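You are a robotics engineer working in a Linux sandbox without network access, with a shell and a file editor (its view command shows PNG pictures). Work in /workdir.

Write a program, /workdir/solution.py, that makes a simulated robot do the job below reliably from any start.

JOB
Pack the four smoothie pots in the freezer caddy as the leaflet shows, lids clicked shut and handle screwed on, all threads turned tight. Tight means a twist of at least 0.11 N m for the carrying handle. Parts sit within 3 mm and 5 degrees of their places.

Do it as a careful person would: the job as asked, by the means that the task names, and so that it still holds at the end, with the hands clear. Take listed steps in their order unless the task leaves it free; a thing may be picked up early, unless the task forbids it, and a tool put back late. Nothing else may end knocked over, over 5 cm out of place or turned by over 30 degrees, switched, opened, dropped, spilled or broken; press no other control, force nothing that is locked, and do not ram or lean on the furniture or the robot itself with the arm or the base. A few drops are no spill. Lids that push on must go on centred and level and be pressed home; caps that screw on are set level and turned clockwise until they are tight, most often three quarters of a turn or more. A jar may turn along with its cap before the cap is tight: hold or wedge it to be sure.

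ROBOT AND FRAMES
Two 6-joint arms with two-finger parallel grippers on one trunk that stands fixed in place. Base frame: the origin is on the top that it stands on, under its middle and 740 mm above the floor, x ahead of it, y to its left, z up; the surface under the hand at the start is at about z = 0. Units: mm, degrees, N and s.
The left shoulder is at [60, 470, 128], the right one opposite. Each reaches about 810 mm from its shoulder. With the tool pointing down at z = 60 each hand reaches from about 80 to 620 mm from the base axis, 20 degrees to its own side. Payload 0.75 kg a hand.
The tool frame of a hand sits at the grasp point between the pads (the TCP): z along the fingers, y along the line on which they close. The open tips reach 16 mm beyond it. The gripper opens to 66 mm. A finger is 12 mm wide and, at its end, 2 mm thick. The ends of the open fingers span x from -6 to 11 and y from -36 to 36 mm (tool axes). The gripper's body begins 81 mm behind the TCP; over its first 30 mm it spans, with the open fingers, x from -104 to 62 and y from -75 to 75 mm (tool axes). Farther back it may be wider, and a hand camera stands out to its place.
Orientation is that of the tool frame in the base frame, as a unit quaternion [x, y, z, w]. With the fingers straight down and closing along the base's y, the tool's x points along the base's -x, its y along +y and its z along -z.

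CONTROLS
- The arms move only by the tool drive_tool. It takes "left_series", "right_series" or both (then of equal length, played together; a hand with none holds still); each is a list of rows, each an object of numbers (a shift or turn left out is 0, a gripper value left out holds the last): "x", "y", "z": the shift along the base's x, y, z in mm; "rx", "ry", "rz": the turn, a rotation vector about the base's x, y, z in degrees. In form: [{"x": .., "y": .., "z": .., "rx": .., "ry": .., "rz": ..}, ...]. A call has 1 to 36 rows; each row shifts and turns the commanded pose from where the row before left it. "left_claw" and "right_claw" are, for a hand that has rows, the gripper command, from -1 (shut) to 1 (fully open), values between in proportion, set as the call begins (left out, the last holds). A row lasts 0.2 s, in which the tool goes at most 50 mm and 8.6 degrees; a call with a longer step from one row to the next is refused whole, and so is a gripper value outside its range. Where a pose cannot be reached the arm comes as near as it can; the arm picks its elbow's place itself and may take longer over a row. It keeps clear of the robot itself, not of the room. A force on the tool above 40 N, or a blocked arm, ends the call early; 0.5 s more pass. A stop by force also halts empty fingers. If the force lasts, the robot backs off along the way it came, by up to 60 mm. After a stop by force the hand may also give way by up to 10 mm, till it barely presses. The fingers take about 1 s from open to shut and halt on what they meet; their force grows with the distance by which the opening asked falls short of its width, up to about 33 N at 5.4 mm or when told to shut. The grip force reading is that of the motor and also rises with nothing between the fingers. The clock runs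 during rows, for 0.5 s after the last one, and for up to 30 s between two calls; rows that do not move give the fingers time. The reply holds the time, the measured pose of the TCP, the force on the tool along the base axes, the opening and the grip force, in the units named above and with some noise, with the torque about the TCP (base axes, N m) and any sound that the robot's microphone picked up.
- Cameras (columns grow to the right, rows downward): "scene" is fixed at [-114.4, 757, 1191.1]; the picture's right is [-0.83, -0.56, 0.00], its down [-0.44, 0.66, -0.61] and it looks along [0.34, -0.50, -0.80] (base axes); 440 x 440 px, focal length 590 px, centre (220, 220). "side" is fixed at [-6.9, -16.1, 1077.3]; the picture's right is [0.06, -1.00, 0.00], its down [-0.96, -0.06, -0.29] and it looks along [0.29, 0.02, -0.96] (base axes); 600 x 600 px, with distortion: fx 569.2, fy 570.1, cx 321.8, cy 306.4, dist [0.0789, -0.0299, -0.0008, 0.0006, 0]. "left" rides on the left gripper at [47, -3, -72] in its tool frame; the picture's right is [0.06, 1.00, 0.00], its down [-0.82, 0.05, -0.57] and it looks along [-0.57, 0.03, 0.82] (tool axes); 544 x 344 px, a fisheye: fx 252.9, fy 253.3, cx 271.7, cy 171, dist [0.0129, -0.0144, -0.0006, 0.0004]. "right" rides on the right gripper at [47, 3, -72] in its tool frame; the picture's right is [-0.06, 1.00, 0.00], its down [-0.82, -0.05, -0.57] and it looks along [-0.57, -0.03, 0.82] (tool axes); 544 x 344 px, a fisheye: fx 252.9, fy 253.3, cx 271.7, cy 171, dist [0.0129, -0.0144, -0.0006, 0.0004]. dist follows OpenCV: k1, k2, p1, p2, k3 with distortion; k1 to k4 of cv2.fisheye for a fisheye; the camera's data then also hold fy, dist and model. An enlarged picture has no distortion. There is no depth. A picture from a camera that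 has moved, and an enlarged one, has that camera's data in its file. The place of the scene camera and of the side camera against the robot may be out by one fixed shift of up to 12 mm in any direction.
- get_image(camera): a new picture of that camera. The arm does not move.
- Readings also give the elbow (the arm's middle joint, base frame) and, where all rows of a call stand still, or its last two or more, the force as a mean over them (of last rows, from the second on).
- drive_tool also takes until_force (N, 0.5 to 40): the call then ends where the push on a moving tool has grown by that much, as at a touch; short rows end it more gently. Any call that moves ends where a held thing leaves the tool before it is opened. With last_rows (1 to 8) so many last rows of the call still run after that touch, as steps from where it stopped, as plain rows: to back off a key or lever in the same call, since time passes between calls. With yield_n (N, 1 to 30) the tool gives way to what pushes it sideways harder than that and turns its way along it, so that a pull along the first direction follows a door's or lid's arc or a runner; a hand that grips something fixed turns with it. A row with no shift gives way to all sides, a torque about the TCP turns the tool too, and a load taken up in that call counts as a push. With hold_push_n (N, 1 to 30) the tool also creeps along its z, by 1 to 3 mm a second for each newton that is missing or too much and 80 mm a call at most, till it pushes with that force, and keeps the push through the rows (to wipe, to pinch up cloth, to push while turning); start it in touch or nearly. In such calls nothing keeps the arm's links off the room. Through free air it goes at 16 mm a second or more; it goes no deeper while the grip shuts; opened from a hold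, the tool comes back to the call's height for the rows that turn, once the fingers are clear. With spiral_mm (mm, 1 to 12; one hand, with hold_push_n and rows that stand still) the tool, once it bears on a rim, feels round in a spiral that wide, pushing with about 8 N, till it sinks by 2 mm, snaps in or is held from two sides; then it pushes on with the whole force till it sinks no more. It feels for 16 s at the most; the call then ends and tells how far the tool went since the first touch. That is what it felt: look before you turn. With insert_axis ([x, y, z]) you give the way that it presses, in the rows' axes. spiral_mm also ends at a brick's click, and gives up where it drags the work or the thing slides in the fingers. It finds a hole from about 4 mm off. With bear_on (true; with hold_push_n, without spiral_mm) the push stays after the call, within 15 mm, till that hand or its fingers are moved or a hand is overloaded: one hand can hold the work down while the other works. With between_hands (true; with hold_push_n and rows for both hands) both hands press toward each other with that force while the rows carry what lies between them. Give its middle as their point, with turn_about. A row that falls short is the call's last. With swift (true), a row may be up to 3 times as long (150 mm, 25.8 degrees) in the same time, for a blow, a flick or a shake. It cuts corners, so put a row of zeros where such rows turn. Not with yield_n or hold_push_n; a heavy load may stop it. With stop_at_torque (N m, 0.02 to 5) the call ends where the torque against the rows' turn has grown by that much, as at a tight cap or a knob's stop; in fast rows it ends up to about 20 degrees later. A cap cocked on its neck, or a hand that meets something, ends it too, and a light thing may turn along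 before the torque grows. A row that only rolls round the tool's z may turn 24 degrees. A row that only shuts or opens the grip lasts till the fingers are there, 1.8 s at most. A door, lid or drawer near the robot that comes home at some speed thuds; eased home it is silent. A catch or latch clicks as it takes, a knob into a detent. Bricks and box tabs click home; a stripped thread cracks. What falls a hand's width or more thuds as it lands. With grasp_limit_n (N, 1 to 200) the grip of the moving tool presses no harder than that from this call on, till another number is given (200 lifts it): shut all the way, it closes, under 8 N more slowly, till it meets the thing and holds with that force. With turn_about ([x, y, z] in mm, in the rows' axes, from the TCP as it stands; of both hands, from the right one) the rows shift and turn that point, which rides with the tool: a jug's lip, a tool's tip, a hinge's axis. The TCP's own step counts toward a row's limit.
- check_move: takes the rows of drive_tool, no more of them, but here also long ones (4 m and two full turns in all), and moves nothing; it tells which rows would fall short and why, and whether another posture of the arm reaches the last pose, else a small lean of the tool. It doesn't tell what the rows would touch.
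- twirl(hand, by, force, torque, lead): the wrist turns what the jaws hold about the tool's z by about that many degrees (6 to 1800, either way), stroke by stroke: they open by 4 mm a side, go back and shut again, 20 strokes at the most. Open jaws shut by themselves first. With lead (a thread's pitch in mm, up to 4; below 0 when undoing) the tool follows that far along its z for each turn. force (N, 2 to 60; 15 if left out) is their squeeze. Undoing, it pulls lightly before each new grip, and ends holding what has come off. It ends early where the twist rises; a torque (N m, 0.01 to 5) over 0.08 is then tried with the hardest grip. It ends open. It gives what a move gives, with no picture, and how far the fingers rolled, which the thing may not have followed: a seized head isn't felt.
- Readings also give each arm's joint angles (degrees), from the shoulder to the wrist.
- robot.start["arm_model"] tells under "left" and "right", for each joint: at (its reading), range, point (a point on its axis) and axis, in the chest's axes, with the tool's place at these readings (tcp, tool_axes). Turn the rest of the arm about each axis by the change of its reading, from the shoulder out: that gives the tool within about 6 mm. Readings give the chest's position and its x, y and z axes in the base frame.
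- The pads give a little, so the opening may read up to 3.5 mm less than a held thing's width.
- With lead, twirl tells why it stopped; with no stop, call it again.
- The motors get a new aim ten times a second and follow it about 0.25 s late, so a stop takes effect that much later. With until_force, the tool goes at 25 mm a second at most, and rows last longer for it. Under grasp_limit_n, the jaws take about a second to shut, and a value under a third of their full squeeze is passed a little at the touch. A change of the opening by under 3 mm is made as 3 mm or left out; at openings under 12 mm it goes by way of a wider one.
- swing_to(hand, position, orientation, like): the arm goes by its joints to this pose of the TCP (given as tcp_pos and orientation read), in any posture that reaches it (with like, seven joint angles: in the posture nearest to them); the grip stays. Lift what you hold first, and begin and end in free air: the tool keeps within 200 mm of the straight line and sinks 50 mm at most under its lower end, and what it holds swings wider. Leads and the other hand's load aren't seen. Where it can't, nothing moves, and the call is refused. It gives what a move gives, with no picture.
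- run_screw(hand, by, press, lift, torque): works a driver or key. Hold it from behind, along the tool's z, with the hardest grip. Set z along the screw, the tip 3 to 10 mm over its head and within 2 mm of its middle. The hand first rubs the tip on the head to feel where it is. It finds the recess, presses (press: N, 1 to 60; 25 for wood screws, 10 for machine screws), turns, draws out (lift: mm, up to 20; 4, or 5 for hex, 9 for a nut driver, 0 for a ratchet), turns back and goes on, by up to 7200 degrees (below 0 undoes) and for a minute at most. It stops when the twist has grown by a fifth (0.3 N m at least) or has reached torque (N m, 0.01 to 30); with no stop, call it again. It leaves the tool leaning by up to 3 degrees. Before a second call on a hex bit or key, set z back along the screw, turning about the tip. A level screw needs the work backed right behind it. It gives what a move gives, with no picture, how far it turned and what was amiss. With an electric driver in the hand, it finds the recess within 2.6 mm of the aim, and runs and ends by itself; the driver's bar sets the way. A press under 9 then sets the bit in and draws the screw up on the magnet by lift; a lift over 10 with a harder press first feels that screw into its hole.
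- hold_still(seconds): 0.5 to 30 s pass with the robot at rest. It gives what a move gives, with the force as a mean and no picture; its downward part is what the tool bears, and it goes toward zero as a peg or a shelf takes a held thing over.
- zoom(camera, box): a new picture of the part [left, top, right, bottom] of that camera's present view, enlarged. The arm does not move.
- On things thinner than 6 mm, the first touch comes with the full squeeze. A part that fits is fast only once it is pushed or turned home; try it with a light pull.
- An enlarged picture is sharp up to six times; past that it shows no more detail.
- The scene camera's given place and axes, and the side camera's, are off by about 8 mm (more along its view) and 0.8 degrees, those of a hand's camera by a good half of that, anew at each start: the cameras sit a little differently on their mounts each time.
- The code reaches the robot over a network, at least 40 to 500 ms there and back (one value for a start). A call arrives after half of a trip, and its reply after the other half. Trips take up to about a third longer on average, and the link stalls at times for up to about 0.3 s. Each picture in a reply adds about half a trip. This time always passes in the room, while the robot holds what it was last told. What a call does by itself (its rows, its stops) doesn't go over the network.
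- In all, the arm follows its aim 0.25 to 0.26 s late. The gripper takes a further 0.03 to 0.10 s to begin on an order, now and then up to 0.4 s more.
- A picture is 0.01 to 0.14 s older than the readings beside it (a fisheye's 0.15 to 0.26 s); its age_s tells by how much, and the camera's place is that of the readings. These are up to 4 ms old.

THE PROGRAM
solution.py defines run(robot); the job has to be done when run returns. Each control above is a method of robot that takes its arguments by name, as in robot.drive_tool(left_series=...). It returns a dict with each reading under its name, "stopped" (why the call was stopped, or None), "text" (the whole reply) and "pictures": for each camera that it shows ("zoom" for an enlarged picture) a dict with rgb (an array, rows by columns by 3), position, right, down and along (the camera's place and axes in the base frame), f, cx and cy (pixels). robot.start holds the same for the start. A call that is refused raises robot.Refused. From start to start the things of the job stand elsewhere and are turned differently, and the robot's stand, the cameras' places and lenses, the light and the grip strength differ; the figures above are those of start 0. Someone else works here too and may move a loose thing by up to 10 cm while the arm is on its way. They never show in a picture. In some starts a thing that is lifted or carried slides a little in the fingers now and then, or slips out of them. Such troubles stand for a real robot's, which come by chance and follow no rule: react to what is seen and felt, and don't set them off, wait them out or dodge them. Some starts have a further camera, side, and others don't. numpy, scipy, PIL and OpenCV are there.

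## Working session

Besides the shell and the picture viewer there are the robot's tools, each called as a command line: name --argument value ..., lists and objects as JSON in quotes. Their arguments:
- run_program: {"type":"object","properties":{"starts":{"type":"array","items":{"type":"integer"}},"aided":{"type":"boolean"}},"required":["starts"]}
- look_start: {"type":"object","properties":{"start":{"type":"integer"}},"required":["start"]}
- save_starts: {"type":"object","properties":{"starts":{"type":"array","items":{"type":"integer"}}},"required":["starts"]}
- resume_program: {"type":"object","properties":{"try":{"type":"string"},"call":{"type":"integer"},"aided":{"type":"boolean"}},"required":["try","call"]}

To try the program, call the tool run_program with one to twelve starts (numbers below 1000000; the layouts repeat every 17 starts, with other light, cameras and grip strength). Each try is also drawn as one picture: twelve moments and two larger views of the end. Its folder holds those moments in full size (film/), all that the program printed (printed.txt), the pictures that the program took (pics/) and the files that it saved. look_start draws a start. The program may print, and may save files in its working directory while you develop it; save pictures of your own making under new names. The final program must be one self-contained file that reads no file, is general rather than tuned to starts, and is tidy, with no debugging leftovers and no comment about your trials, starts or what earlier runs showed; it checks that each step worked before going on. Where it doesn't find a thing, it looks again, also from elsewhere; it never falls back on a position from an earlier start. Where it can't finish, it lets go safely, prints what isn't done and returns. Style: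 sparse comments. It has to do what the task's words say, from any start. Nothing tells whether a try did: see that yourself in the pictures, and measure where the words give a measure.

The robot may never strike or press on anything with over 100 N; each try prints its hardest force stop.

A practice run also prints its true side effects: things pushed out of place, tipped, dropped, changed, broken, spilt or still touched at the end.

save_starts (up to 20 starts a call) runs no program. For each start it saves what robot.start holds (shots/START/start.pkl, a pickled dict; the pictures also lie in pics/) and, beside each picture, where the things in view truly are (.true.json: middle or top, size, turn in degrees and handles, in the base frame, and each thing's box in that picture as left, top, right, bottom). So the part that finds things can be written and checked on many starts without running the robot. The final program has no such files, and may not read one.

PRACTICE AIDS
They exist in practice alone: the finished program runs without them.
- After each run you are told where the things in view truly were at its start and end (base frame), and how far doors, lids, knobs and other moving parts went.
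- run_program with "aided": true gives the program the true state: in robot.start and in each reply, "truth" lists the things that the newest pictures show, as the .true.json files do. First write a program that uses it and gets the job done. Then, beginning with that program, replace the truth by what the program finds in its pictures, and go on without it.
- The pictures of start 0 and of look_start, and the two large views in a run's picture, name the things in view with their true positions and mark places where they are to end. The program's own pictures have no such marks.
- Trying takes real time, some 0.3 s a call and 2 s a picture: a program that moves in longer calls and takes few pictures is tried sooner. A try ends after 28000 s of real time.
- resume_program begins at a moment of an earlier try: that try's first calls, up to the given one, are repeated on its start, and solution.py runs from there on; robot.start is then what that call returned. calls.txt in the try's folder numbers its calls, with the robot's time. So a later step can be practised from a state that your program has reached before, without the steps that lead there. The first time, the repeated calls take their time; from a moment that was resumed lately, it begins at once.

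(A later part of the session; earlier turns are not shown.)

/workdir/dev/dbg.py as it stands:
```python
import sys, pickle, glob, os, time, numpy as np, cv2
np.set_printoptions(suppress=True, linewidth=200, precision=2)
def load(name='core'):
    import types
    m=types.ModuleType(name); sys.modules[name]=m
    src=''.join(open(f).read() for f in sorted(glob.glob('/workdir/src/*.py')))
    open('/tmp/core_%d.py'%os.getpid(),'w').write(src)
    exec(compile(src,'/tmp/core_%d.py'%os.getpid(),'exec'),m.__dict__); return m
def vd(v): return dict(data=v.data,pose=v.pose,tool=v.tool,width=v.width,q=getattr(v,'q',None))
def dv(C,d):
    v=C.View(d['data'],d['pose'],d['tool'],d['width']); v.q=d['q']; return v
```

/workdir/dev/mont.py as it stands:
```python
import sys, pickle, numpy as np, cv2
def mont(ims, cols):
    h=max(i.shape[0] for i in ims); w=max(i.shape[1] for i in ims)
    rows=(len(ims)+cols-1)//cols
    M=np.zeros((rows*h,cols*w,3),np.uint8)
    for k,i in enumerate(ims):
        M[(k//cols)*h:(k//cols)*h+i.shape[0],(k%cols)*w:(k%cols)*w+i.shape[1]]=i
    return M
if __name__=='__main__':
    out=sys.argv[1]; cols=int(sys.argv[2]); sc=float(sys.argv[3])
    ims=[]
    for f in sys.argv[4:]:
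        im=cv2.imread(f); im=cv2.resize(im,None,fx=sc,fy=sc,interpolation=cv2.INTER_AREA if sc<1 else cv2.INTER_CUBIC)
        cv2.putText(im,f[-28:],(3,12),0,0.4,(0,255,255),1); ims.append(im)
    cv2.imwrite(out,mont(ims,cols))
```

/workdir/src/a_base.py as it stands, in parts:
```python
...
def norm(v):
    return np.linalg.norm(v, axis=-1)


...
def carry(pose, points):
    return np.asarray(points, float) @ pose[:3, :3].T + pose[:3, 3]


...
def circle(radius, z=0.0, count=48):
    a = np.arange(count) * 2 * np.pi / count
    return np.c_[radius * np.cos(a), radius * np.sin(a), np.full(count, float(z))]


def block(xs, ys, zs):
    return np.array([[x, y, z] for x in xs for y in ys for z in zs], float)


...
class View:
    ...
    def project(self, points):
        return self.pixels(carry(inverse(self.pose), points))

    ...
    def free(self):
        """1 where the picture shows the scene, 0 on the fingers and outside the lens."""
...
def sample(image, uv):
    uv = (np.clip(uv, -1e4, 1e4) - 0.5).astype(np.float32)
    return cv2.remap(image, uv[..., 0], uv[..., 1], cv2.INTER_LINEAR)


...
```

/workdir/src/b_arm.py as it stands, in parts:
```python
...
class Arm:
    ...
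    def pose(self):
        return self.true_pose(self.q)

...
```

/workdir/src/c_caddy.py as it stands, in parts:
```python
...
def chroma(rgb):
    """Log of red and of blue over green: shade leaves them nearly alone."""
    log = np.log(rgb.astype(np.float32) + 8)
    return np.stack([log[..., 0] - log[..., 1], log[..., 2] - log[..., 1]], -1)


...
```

View /workdir/start0/pics/000_side.png

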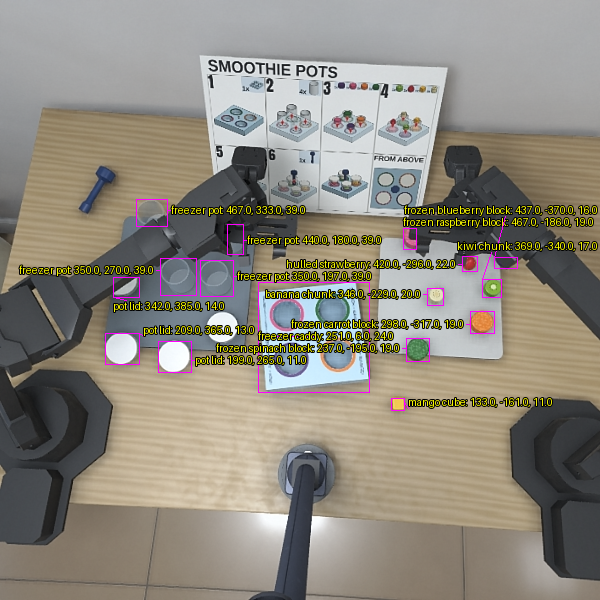

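```bash
cd /workdir; ls runs/009_start1 runs/009_start1/pics; cat runs/009_start1/out.txt; cat runs/009_start1/calls.txt | head -80
```

```text
runs/009_start1:
calls.txt
film
film.png
out.txt
pics
printed.txt
solution.py
views.pkl

runs/009_start1/pics:
000_left.json
000_left.png
000_right.json
000_right.png
000_scene.json
000_scene.png
000_side.json
000_side.png
008_zoom.json
008_zoom.png
010_zoom.json
010_zoom.png
013_zoom.json
013_zoom.png
015_zoom.json
015_zoom.png
018_zoom.json
018_zoom.png
020_zoom.json
020_zoom.png
024_zoom.json
024_zoom.png
027_zoom.json
027_zoom.png
029_zoom.json
029_zoom.png
032_zoom.json
032_zoom.png
035_zoom.json
035_zoom.png
037_zoom.json
037_zoom.png
044_zoom.json
044_zoom.png
050_side.json
050_side.png
052_zoom.json
052_zoom.png
053_side.json
053_side.png
064_zoom.json
064_zoom.png
065_side.json
065_side.png
076_side.json
076_side.png
080_zoom.json
080_zoom.png
081_side.json
081_side.png
083_side.json
083_side.png
089_zoom.json
089_zoom.png
098_zoom.json
098_zoom.png
099_side.json
099_side.png
104_zoom.json
104_zoom.png
109_zoom.json
109_zoom.png
110_side.json
110_side.png
114_zoom.json
114_zoom.png
115_side.json
115_side.png
120_zoom.json
120_zoom.png
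128_zoom.json
128_zoom.png
129_side.json
129_side.png
133_zoom.json
133_zoom.png
140_zoom.json
140_zoom.png
141_side.json
141_side.png
144_zoom.json
144_zoom.png
146_side.json
146_side.png
154_zoom.json
154_zoom.png
well [403.51 -74.44   0.  ]
   at 45 [ 0.42  1.49  1.43  0.12 -0.09 -0.01]
   at 30 [ 0.04  0.16  0.4  -0.42 -0.05  0.02]
   at 15 [-0.52 -0.01  0.15 -0.28 -0.08  0.21]
   at 5 [0.49 0.5  0.05 0.23 0.27 0.18]
   at 0 [ 0.02  0.07  0.42  0.02 -0.02 -0.2 ]
grip pinch [351.11 130.61  55.14] F [1.0, -1.6, 7.9] M [0.4, 0.23, -0.07] w 52.4 8.7  
   truth pot (array([ 1.,  1., 39.]), 'tilt', 0, [8.0, 70.0])
lift pinch [349.25 127.17 126.74] F [0.2, 0.5, -10.4] M [-0.28, -0.13, -0.01] w 52.4 8.9  
   truth pot (array([  0.75,   0.83, 110.  ]), 'tilt', 0, [79.0, 141.0])
   at 25 [-0.46 -0.43  0.38 -0.15 -0.42  0.12]
   at 12 [-0.45 -0.9   4.21 -0.31  0.12  0.22]
   at 6 [ 1.03 -0.04 -0.09 -0.03 -0.3   0.18]
   truth pot (array([-2.51, -0.56, 76.  ]), 'tilt', 0, [45.0, 107.0])
caddy 113 [-0.01  2.11  0.05  0.24 -0.02  0.76]
h0 pinch [405.59 -76.48  84.91] F [3.0, -3.8, 5.3] M [0.27, 0.27, -0.01] w 52.4 8.7  
h-6 pinch [405.26 -75.99  79.48] F [9.9, -14.1, 9.8] M [0.33, 0.3, -0.04] w 52.4 9.7  
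h-12 pinch [405.55 -75.95  76.99] F [9.3, -13.6, 11.6] M [0.27, 0.33, 0.03] w 52.8 9.7  
h-18 pinch [405.22 -75.41  73.62] F [0.9, 0.5, 8.1] M [-0.24, -0.12, 0.01] w 52.8 10.5  
h-24 pinch [405.02 -73.51  64.47] F [1.3, 2.5, 10.2] M [-0.31, 0.0, -0.01] w 53.2 8.8  
h-30 pinch [403.7  -70.32  49.07] F [2.6, -0.8, 11.8] M [0.47, 0.09, -0.04] w 51.3 9.1  
h-36 pinch [405.15 -72.86  49.13] F [-6.2, 13.4, 8.0] M [0.44, 0.34, -0.09] w 51.3 8.4  
h-42 pinch [405.73 -73.42  45.33] F [3.4, -1.1, 14.5] M [0.28, 0.3, 0.05] w 51.7 8.9  
   truth pot (array([-2.51,  6.44, 58.  ]), 'tilt', 24, [14.0, 102.0])
open pinch [408.48 -70.68  41.59] F [5.7, -1.2, 14.7] M [0.38, 0.68, -0.31] w 65.4 0.0  
   truth pot (array([-3.51,  7.44, 56.  ]), 'tilt', 28, [11.0, 101.0])
   at 45 [-0.67 -1.81  0.24  0.24  0.05 -0.08]
   at 30 [ 0.09 -0.62 -0.9  -0.21  0.03  0.15]
   at 15 [ 0.15  1.25  1.38 -0.21  0.06  0.11]
   at 5 [-1.16  0.17  0.6   0.31  0.18 -0.32]
   at 0 [-0.11  0.1  -0.88  0.06  0.11 -0.05]
grip pinch [ 406.57 -186.01   24.41] F [-2.3, -2.1, 5.0] M [-0.05, 0.03, -0.07] w 36.9 7.0  
grip pinch [ 406.57 -186.01   24.41] F [-2.0, -2.5, 5.3] M [0.02, 0.06, -0.06] w 36.9 6.8  
lift pinch [ 408.78 -184.62  124.07] F [-2.0, -0.4, -10.4] M [0.16, -0.32, 0.01] w 36.9 7.7  
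   truth carrot (array([  1.22,   0.62, 119.  ]), 'tilt', 0, [108.0, 130.0])
   at 35 [ 0.72  0.31  0.56 -0.13 -0.3   0.01]
   at 25 [ 0.39  0.01 -0.19 -0.04 -0.26 -0.04]
   at 12 [ 0.02 -0.13 -0.47  0.29  0.06  0.12]
   at 5 [-1.33 -0.43 -2.25 -0.25  0.15  0.02]
   at 0 [-0.69  0.07 -0.87 -0.18  0.15 -0.21]
   truth carrot (array([  0.49,   0.44, 107.  ]), 'tilt', 4, [94.0, 120.0])
open pinch [403.45 -74.76 104.3 ] F [-11.1, -13.2, -3.3] M [0.32, -0.21, 0.06] w 42.2 0.1  
   truth carrot None
   at 45 [ 0.06  0.68  2.42  0.3  -0.12  0.32]
   at 30 [-0.04  0.42  0.05  0.12 -0.42  0.38]
   at 15 [ 0.83  0.59  0.35 -0.03 -0.09  0.09]
   at 5 [-0.63  0.71  1.01 -0.14 -0.05  0.03]
   at 0 [-0.33  0.22  0.59 -0.02  0.01  0.07]
grip pinch [ 245.02 -214.66   21.01] F [0.1, -3.1, 3.5] M [0.14, -0.02, 0.02] w 21.3 2.3  
grip pinch [ 244.9  -214.78   21.04] F [-1.0, -2.4, 4.4] M [0.11, -0.01, 0.05] w 20.9 3.2  
lift pinch [ 245.35 -215.21  123.05] F [1.4, 1.0, -9.9] M [0.31, -0.17, 0.06] w 20.9 2.8  
   truth mango None
   at 35 [ 1.67 -0.01  2.72  0.55 -0.11 -0.4 ]
   at 25 [ 0.04 -0.17  1.04  0.05 -0.17  0.14]
   at 12 [-0.7   0.22 -0.52  0.02  0.02 -0.28]
   at 5 [-1.26  0.14 -2.64 -0.27  0.32 -0.12]
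   at 0 [-0.16 -0.26 -0.59 -0.03 -0.01  0.37]
   truth mango None
open pinch [401.61 -73.9   91.74] F [-0.8, -2.7, 2.9] M [0.23, -0.31, 0.01] w 25.1 0.1  
   truth mango None
   at 45 [-0.25 -0.84  1.26 -0.12 -0.24 -0.1 ]
   at 30 [-0.02 -0.25  0.59 -0.05 -0.    0.2 ]
   at 15 [ 0.28  0.04 -0.22  0.07 -0.    0.18]
1 0.8 s swing_to
2 4.6 s drive_tool
3 5.5 s swing_to
4 7.8 s drive_tool
5 11.1 s drive_tool
6 11.3 s zoom
7 14.3 s drive_tool
8 14.5 s zoom
9 19.3 s drive_tool
10 19.5 s zoom
11 22.5 s drive_tool
12 22.7 s zoom
13 25.7 s drive_tool
14 25.9 s zoom
15 30.2 s drive_tool
16 30.4 s zoom
17 34.2 s drive_tool
18 37.1 s drive_tool
19 37.3 s zoom
20 40.3 s drive_tool
21 40.5 s zoom
22 45.1 s drive_tool
23 45.4 s zoom
24 48.3 s drive_tool
25 48.5 s zoom
26 51.9 s drive_tool
27 52.1 s zoom
28 56.7 s drive_tool
29 56.8 s zoom
30 60.3 s drive_tool
31 62.8 s drive_tool
32 64.5 s drive_tool
33 66.1 s drive_tool
34 66.2 s zoom
35 67.6 s drive_tool
36 68.7 s drive_tool
37 69.8 s drive_tool
38 71.9 s drive_tool
39 72.1 s get_image
40 73.7 s drive_tool
41 73.9 s zoom
42 74.2 s get_image
43 77.4 s drive_tool
44 78.7 s drive_tool
45 80.0 s drive_tool
46 81.1 s drive_tool
47 82.3 s drive_tool
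48 83.4 s drive_tool
49 84.5 s drive_tool
50 85.5 s drive_tool
51 85.7 s zoom
52 86.0 s get_image
53 87.4 s drive_tool
54 88.7 s drive_tool
55 90.1 s drive_tool
56 91.4 s drive_tool
57 93.4 s drive_tool
58 95.2 s drive_tool
59 96.3 s drive_tool
60 97.7 s drive_tool
61 97.8 s get_image
62 99.0 s drive_tool
63 101.1 s drive_tool
64 101.3 s zoom
65 101.6 s get_image
66 105.6 s drive_tool
67 105.8 s get_image
68 108.5 s drive_tool
69 110.2 s drive_tool
70 111.7 s drive_tool
71 112.8 s drive_tool
72 113.0 s zoom
73 114.4 s drive_tool
74 115.5 s drive_tool
75 116.6 s drive_tool
76 118.9 s drive_tool
77 120.5 s drive_tool
78 122.2 s drive_tool
79 122.4 s zoom
80 122.7 s get_image
```

```bash
cd /workdir; ls runs/002_start0/pics runs/003_start0/pics | head -60; python dev/mont.py dev/m1.png 3 0.8 runs/009_start1/pics/{044,052,064,080,089,098}_zoom.png
```

```text
runs/002_start0/pics:
000_left.json
000_left.png
000_right.json
000_right.png
000_scene.json
000_scene.png
000_side.json
000_side.png
001_zoom.json
001_zoom.png
002_zoom.json
002_zoom.png
003_zoom.json
003_zoom.png
004_zoom.json
004_zoom.png
005_zoom.json
005_zoom.png
006_zoom.json
006_zoom.png
007_zoom.json
007_zoom.png

runs/003_start0/pics:
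000_left.json
000_left.png
000_right.json
000_right.png
000_scene.json
000_scene.png
000_side.json
000_side.png
003_left.json
003_left.png
004_zoom.json
004_zoom.png
005_zoom.json
005_zoom.png
006_zoom.json
006_zoom.png
017_zoom.json
017_zoom.png
018_zoom.json
018_zoom.png
019_zoom.json
019_zoom.png
```

View /workdir/dev/m1.png

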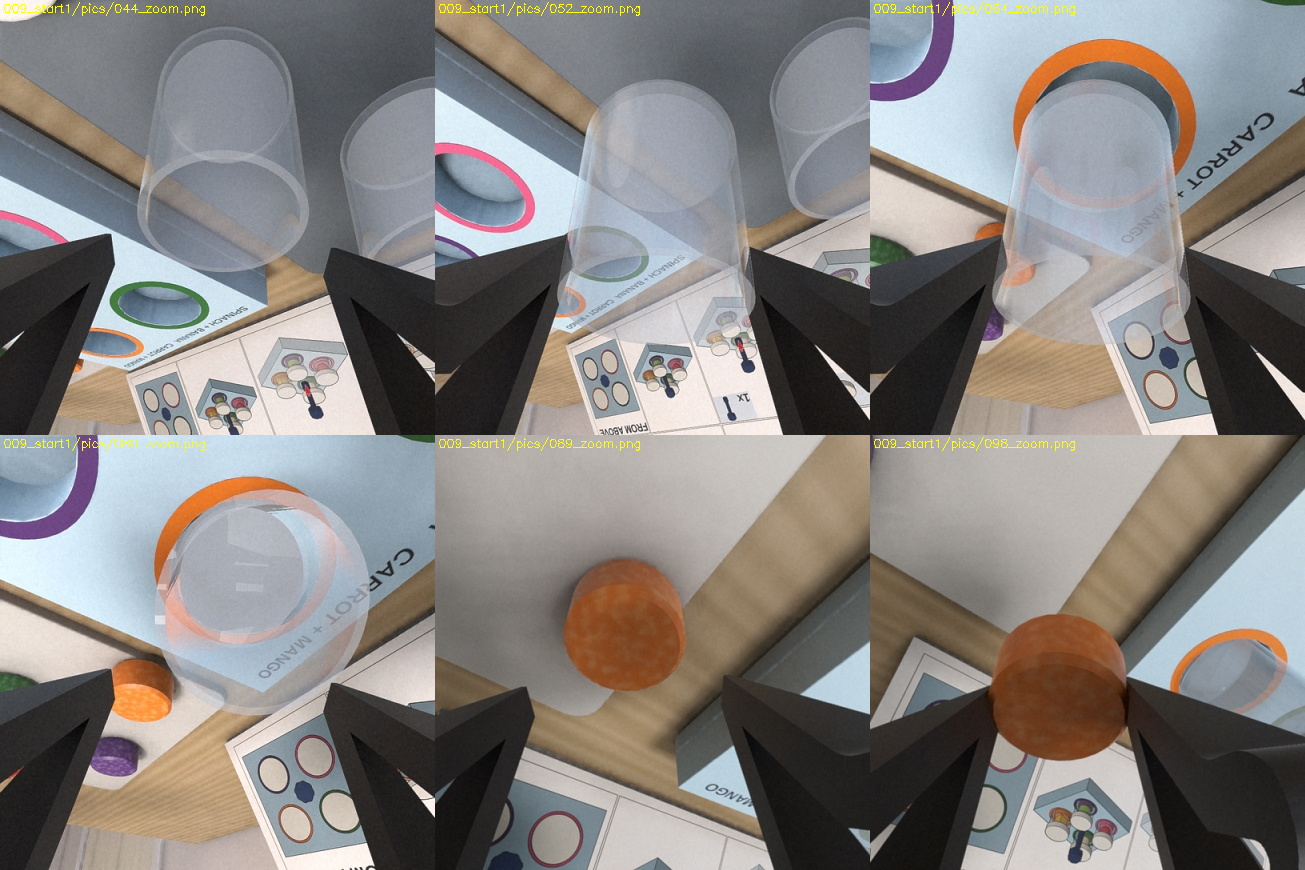

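```bash
cd /workdir; cat dev/ortho.py dev/recal.py; python - <<'E'
import pickle,numpy as np,json,glob
d=pickle.load(open('dev/sv1.pkl','rb')); print(type(d), d.keys() if isinstance(d,dict) else len(d))
s=pickle.load(open('shots/1/start.pkl','rb')); print(s['arm_model']['left']['range'], s['arm_model']['right']['range'])
sizes={}
for f in glob.glob('shots/*/pics/*side.true.json')+glob.glob('shots/*/pics/*scene.true.json'):
    T=json.load(open(f)); T=T if isinstance(T,list) else T.get('things',T)
    for t in T: sizes.setdefault(t['name'],set()).add(tuple(t['size']))
for k,v in sizes.items(): print(k,v)
print(T[3])
E
```

```text
import sys; sys.path.insert(0,'/workdir/dev')
from dbg import *
from mont import mont
C=load(); globals().update({k:v for k,v in C.__dict__.items() if not k.startswith('__')})
ims=[]
for n in sys.argv[2:]:
    D=pickle.load(open(f'dev/sv{n}.pkl','rb')); row=[]
    for side,sg in(('left',1),('right',-1)):
        g=ground((290,sg*300),330,1.5,float(sys.argv[1])); acc=0; W=0
        for s,d in D['survey']:
            if s!=side: continue
            v=dv(C,d); uv=v.project(g); ray=g-v.pose[:3,3]; w=sample(v.free(),uv)*(abs(ray[...,2])/norm(ray))**12
            acc=acc+sample(v.rgb,uv)*w[...,None]; W=W+w
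        row.append((acc/(W[...,None]+1e-9)).astype(np.uint8)[::-1,::-1,::-1])
    ims.append(np.concatenate(row,1))
cv2.imwrite('dev/m1.png',mont(ims,2))
import sys; sys.path.insert(0,'/workdir/dev')
from dbg import *
C=load(); globals().update({k:v for k,v in C.__dict__.items() if not k.startswith('__')})
import json
class R: pass
for fn in sys.argv[1:]:
    D=pickle.load(open(fn,'rb')); r=R(); r.start=D['start']; A={s:Arm(r,s) for s in('left','right')}; sight=[]
    for s,a in A.items():
        vs=[dv(C,d) for side,d in D['cal'] if side==s]; a.find_fingertips(vs)
        for v in vs:
            a.placed(v); g,sc=spot_caddy(v,D['caddy'][:2,3],150); g,n=fit_caddy(v,g); sight.append((a,v.q,inverse(v.pose)@g))
    cad,w=calibrate(sight); print(fn,cad[:3,3],r.start['truth'][0]['centre'],w.max().round(1),[a.flange[:3,3] for a in A.values()])
    n=int(fn.split('start')[1].split('/')[0]); Tr={}
    for f in glob.glob(f'shots/{n}/pics/*.true.json'):
        for t in json.load(open(f))['things']: Tr[(t['name'],tuple(t['centre']))]=t
    pickle.dump(dict(caddy=cad,truth=list(Tr.values()),survey=[(s,vd(A[s].placed(dv(C,d)))) for s,d in D['survey']],cal=[(s,vd(A[s].placed(dv(C,d)))) for s,d in D['cal']]),open(f'dev/sv{n}.pkl','wb'))
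<class 'dict'> dict_keys(['caddy', 'truth', 'survey', 'cal'])
[[-175.0, 175.0], [-104.0, 70.0], [0.0, 0.0], [2.0, 178.0], [-175.0, 175.0], [-105.0, 126.0], [-175.0, 175.0]] [[-175.0, 175.0], [-104.0, 70.0], [0.0, 0.0], [2.0, 178.0], [-175.0, 175.0], [-105.0, 126.0], [-175.0, 175.0]]
freezer caddy {(190.0, 190.0, 48.0)}
freezer pot {(53.0, 53.0, 62.0)}
frozen spinach block {(41.0, 41.0, 22.0)}
banana chunk {(28.0, 28.0, 24.0)}
frozen carrot block {(41.0, 41.0, 22.0)}
mango cube {(22.0, 22.0, 22.0)}
frozen raspberry block {(41.0, 41.0, 22.0)}
hulled strawberry {(29.0, 28.0, 27.0)}
frozen blueberry block {(41.0, 41.0, 22.0)}
kiwi chunk {(32.0, 32.0, 18.0)}
pot lid {(59.0, 59.0, 12.0)}
{'name': 'banana chunk', 'centre': [237.0, -264.0, 20.0], 'size': [28.0, 28.0, 24.0], 'yaw': -149.0, 'tilt': 0, 'foot_top_z': [8.0, 32.0], 'box': [267, 177, 279, 192]}
```

```bash
cd /workdir; python dev/ortho.py 20 1 4 9 13 15 16
```

```text
(no output)
```

View /workdir/dev/m1.png

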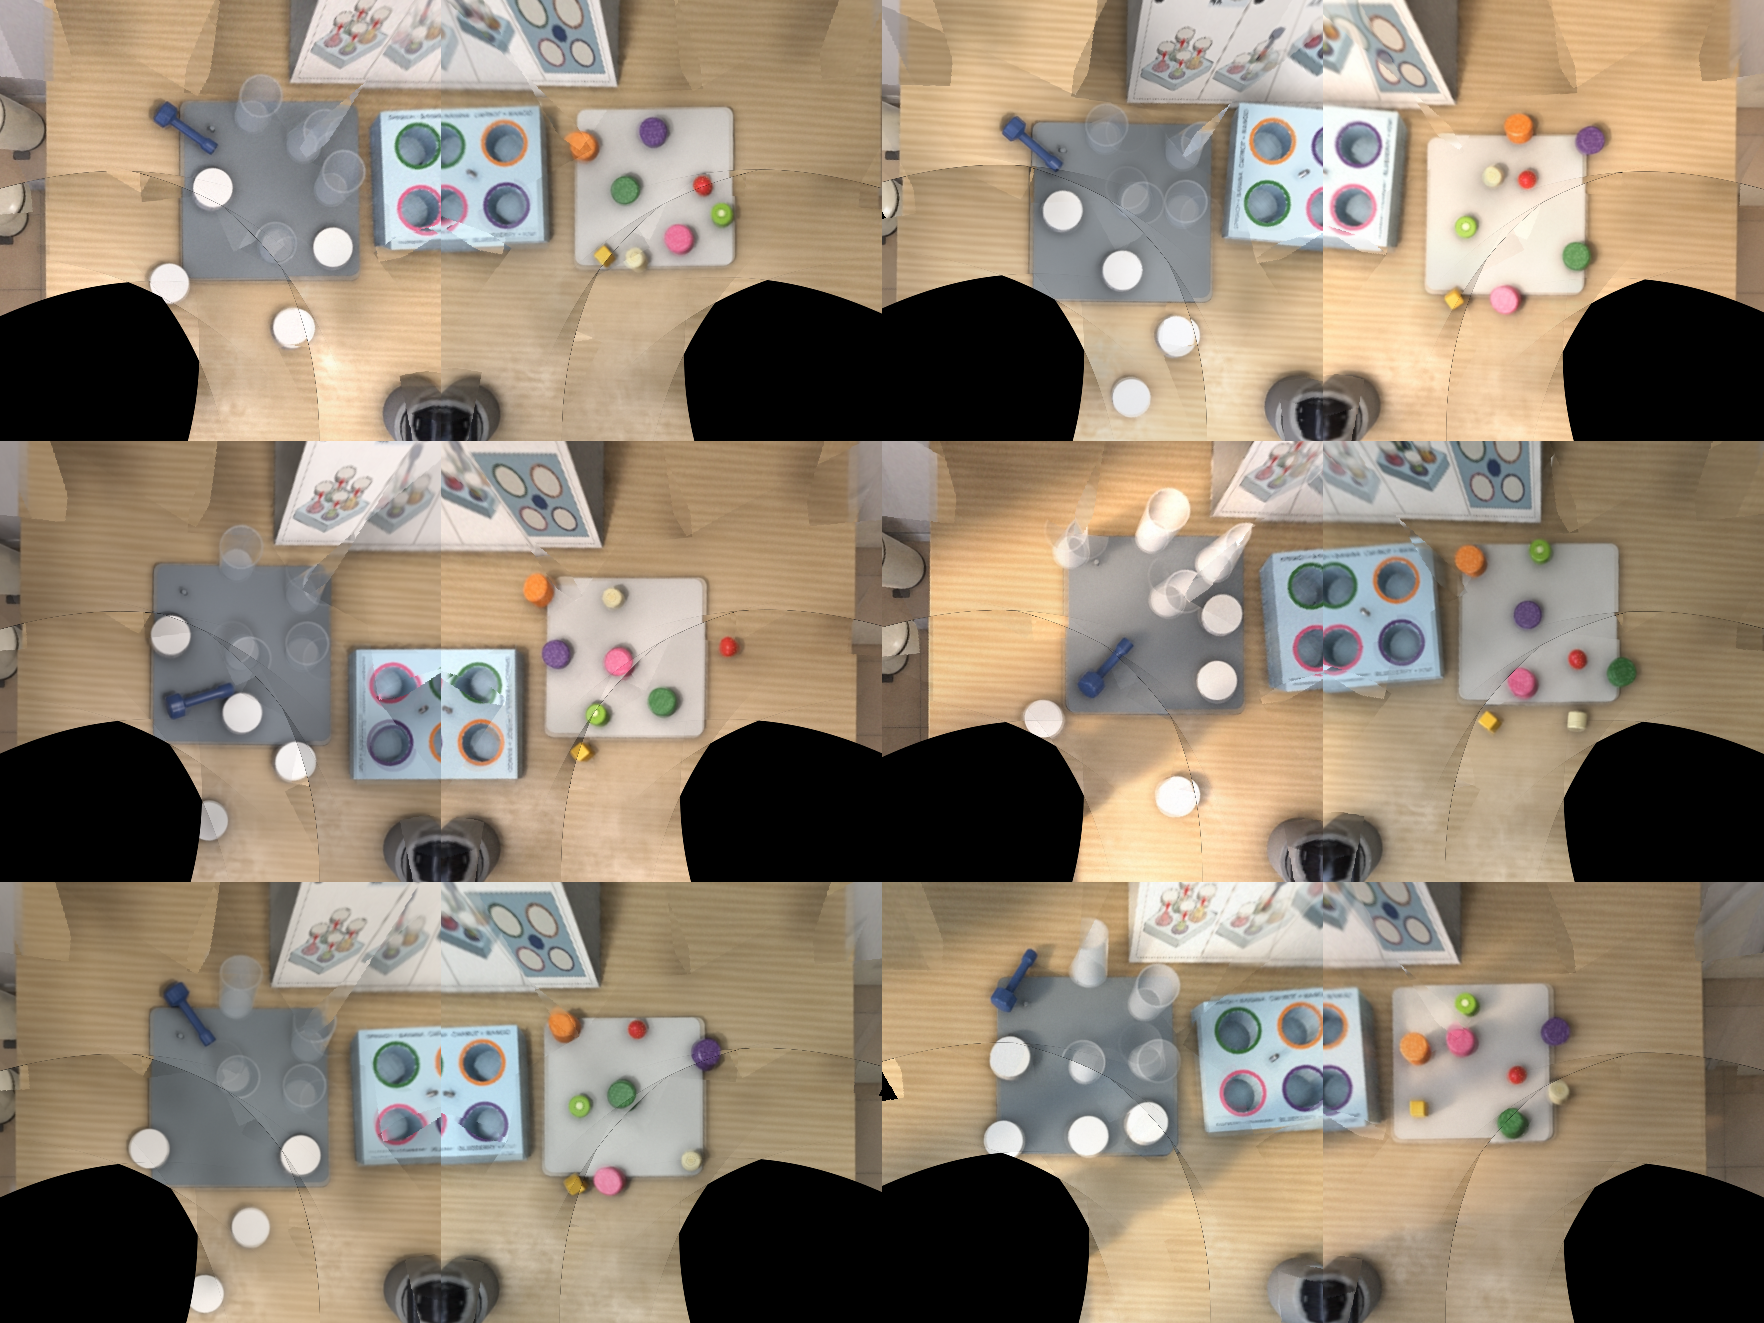

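```bash
cd /workdir; cat > dev/col.py <<'E'
import sys; sys.path.insert(0,'/workdir/dev')
from dbg import *
C=load(); globals().update({k:v for k,v in C.__dict__.items() if not k.startswith('__')})
import collections
S=collections.defaultdict(list)
def lg(rgb): return np.log(np.asarray(rgb,float)+8)
for n in (1,2,3,4,6,7,9,13,15,16):
    D=pickle.load(open(f'dev/sv{n}.pkl','rb')); ref={}
    for side in('left','right'):
        c=[]
        for s,d in D['cal']:
            if s!=side: continue
            v=dv(C,d); pts=carry(D['caddy'],np.r_[circle(16,DECK,16),block([-70,70],[0],[DECK]),block([0],[-70,70],[DECK])])[None]
            uv=v.project(pts); ok=sample(v.free(),uv)[0]>.99; c+=list(sample(v.rgb,uv)[0][ok])
        ref[side]=np.median(c,0)
    print(n,ref)
    true_c=[t for t in D['truth'] if 'caddy' in t['name']][0]; sh=D['caddy'][:3,3]-np.r_[true_c['centre'][:2],0]
    items=[(t['name'],np.r_[t['centre'][:2],t['foot_top_z'][1]-2]+sh,min(t['size'][0]*.3,10)) for t in D['truth'] if 'caddy' not in t['name'] and 'freezer' not in t['name']]
    items+=[('wood',np.array([150,-60,0.]),20),('wood',np.array([350,-450,0.]),20)]
    for name,p,r in items:
        side='left' if p[1]>0 else 'right'; best=None
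        for s,d in D['survey']:
            if s!=side: continue
            v=dv(C,d); ray=p-v.pose[:3,3]; w=abs(ray[2])/norm(ray); uv=v.project((np.r_[circle(r,0,12),circle(r/2,0,8)]+p)[None])
            if sample(v.free(),uv).min()>.99 and (best is None or w>best[0]): best=(w,np.median(sample(v.rgb,uv)[0],0))
        if best: S[name].append(np.r_[chroma(best[1])-chroma(ref[side]),best[1],chroma(best[1])])
for k,v in S.items():
    v=np.array(v); print('%-24s'%k,len(v),'rel',v[:,:2].mean(0),v[:,:2].std(0),'abs',v[:,5:].mean(0),v[:,5:].std(0),'rgb',v[:,2:5].min(0),v[:,2:5].max(0))
E
python dev/col.py
```

```text
1 {'left': array([186. , 207. , 220.5]), 'right': array([186., 209., 222.])}
2 {'left': array([178., 209., 238.]), 'right': array([199., 219., 234.])}
3 {'left': array([205. , 225.5, 237. ]), 'right': array([212.5, 226. , 232. ])}
4 {'left': array([206. , 229. , 241.5]), 'right': array([195.5, 210.5, 215.5])}
6 {'left': array([213., 243., 254.]), 'right': array([181., 207., 226.])}
7 {'left': array([193. , 209.5, 225.5]), 'right': array([190. , 208. , 215.5])}
9 {'left': array([177.5, 199. , 215. ]), 'right': array([200., 220., 232.])}
13 {'left': array([162. , 179. , 192.5]), 'right': array([166., 192., 209.])}
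15 {'left': array([181. , 205.5, 217.5]), 'right': array([176. , 205.5, 222.5])}
16 {'left': array([190., 211., 219.]), 'right': array([189., 205., 212.])}
frozen spinach block     10 rel [-0.29 -0.5 ] [0.06 0.07] abs [-0.39 -0.45] [0.07 0.07] rgb [58.  98.  55.5] [122.5 169.5 118.5]
banana chunk             10 rel [ 0.16 -0.27] [0.04 0.03] abs [ 0.06 -0.21] [0.03 0.03] rgb [176.5 164.5 130. ] [254.  252.  200.5]
frozen carrot block      10 rel [ 0.56 -0.64] [0.07 0.17] abs [ 0.46 -0.59] [0.06 0.18] rgb [206.5 121.5  56.5] [255.  155.5 131.5]
mango cube               10 rel [ 0.27 -0.83] [0.08 0.21] abs [ 0.17 -0.78] [0.06 0.2 ] rgb [169. 135.  49.] [255.  230.5 173.5]
frozen raspberry block   10 rel [0.7  0.16] [0.15 0.05] abs [0.6  0.21] [0.14 0.06] rgb [191.   83.5 107.5] [255.  191.  205.5]
hulled strawberry        10 rel [ 0.96 -0.16] [0.21 0.07] abs [ 0.86 -0.11] [0.22 0.08] rgb [168.   63.5  59. ] [236.5 123.  117. ]
frozen blueberry block   10 rel [0.4  0.39] [0.04 0.07] abs [0.3  0.44] [0.05 0.07] rgb [75.5 53.5 92.5] [138. 106. 152.]
kiwi chunk               10 rel [-0.11 -0.91] [0.02 0.11] abs [-0.21 -0.86] [0.04 0.12] rgb [102.5 139.   47.5] [192.  226.5 109. ]
pot lid                  30 rel [ 0.12 -0.07] [0.02 0.02] abs [ 0.01 -0.01] [0.02 0.02] rgb [165. 160. 159.] [255. 255. 255.]
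wood                     20 rel [ 0.24 -0.27] [0.05 0.07] abs [ 0.14 -0.22] [0.05 0.07] rgb [143.5 123.   95. ] [251.5 211.5 216. ]
```

```bash
cd /workdir; cat > dev/leaf.py <<'E'
import sys; sys.path.insert(0,'/workdir/dev')
from dbg import *
from mont import mont
C=load(); globals().update({k:v for k,v in C.__dict__.items() if not k.startswith('__')})
D=pickle.load(open('dev/sv4.pkl','rb'))
ims=[]
for s,d in D['survey']:
    v=dv(C,d); im=v.rgb[...,::-1].copy()
    ims.append(im)
cv2.imwrite('dev/m1.png',mont([ims[i] for i in (0,2,3,7,8,10,11,15)][:8],3))
E
python dev/leaf.py
```

```text
(no output)
```

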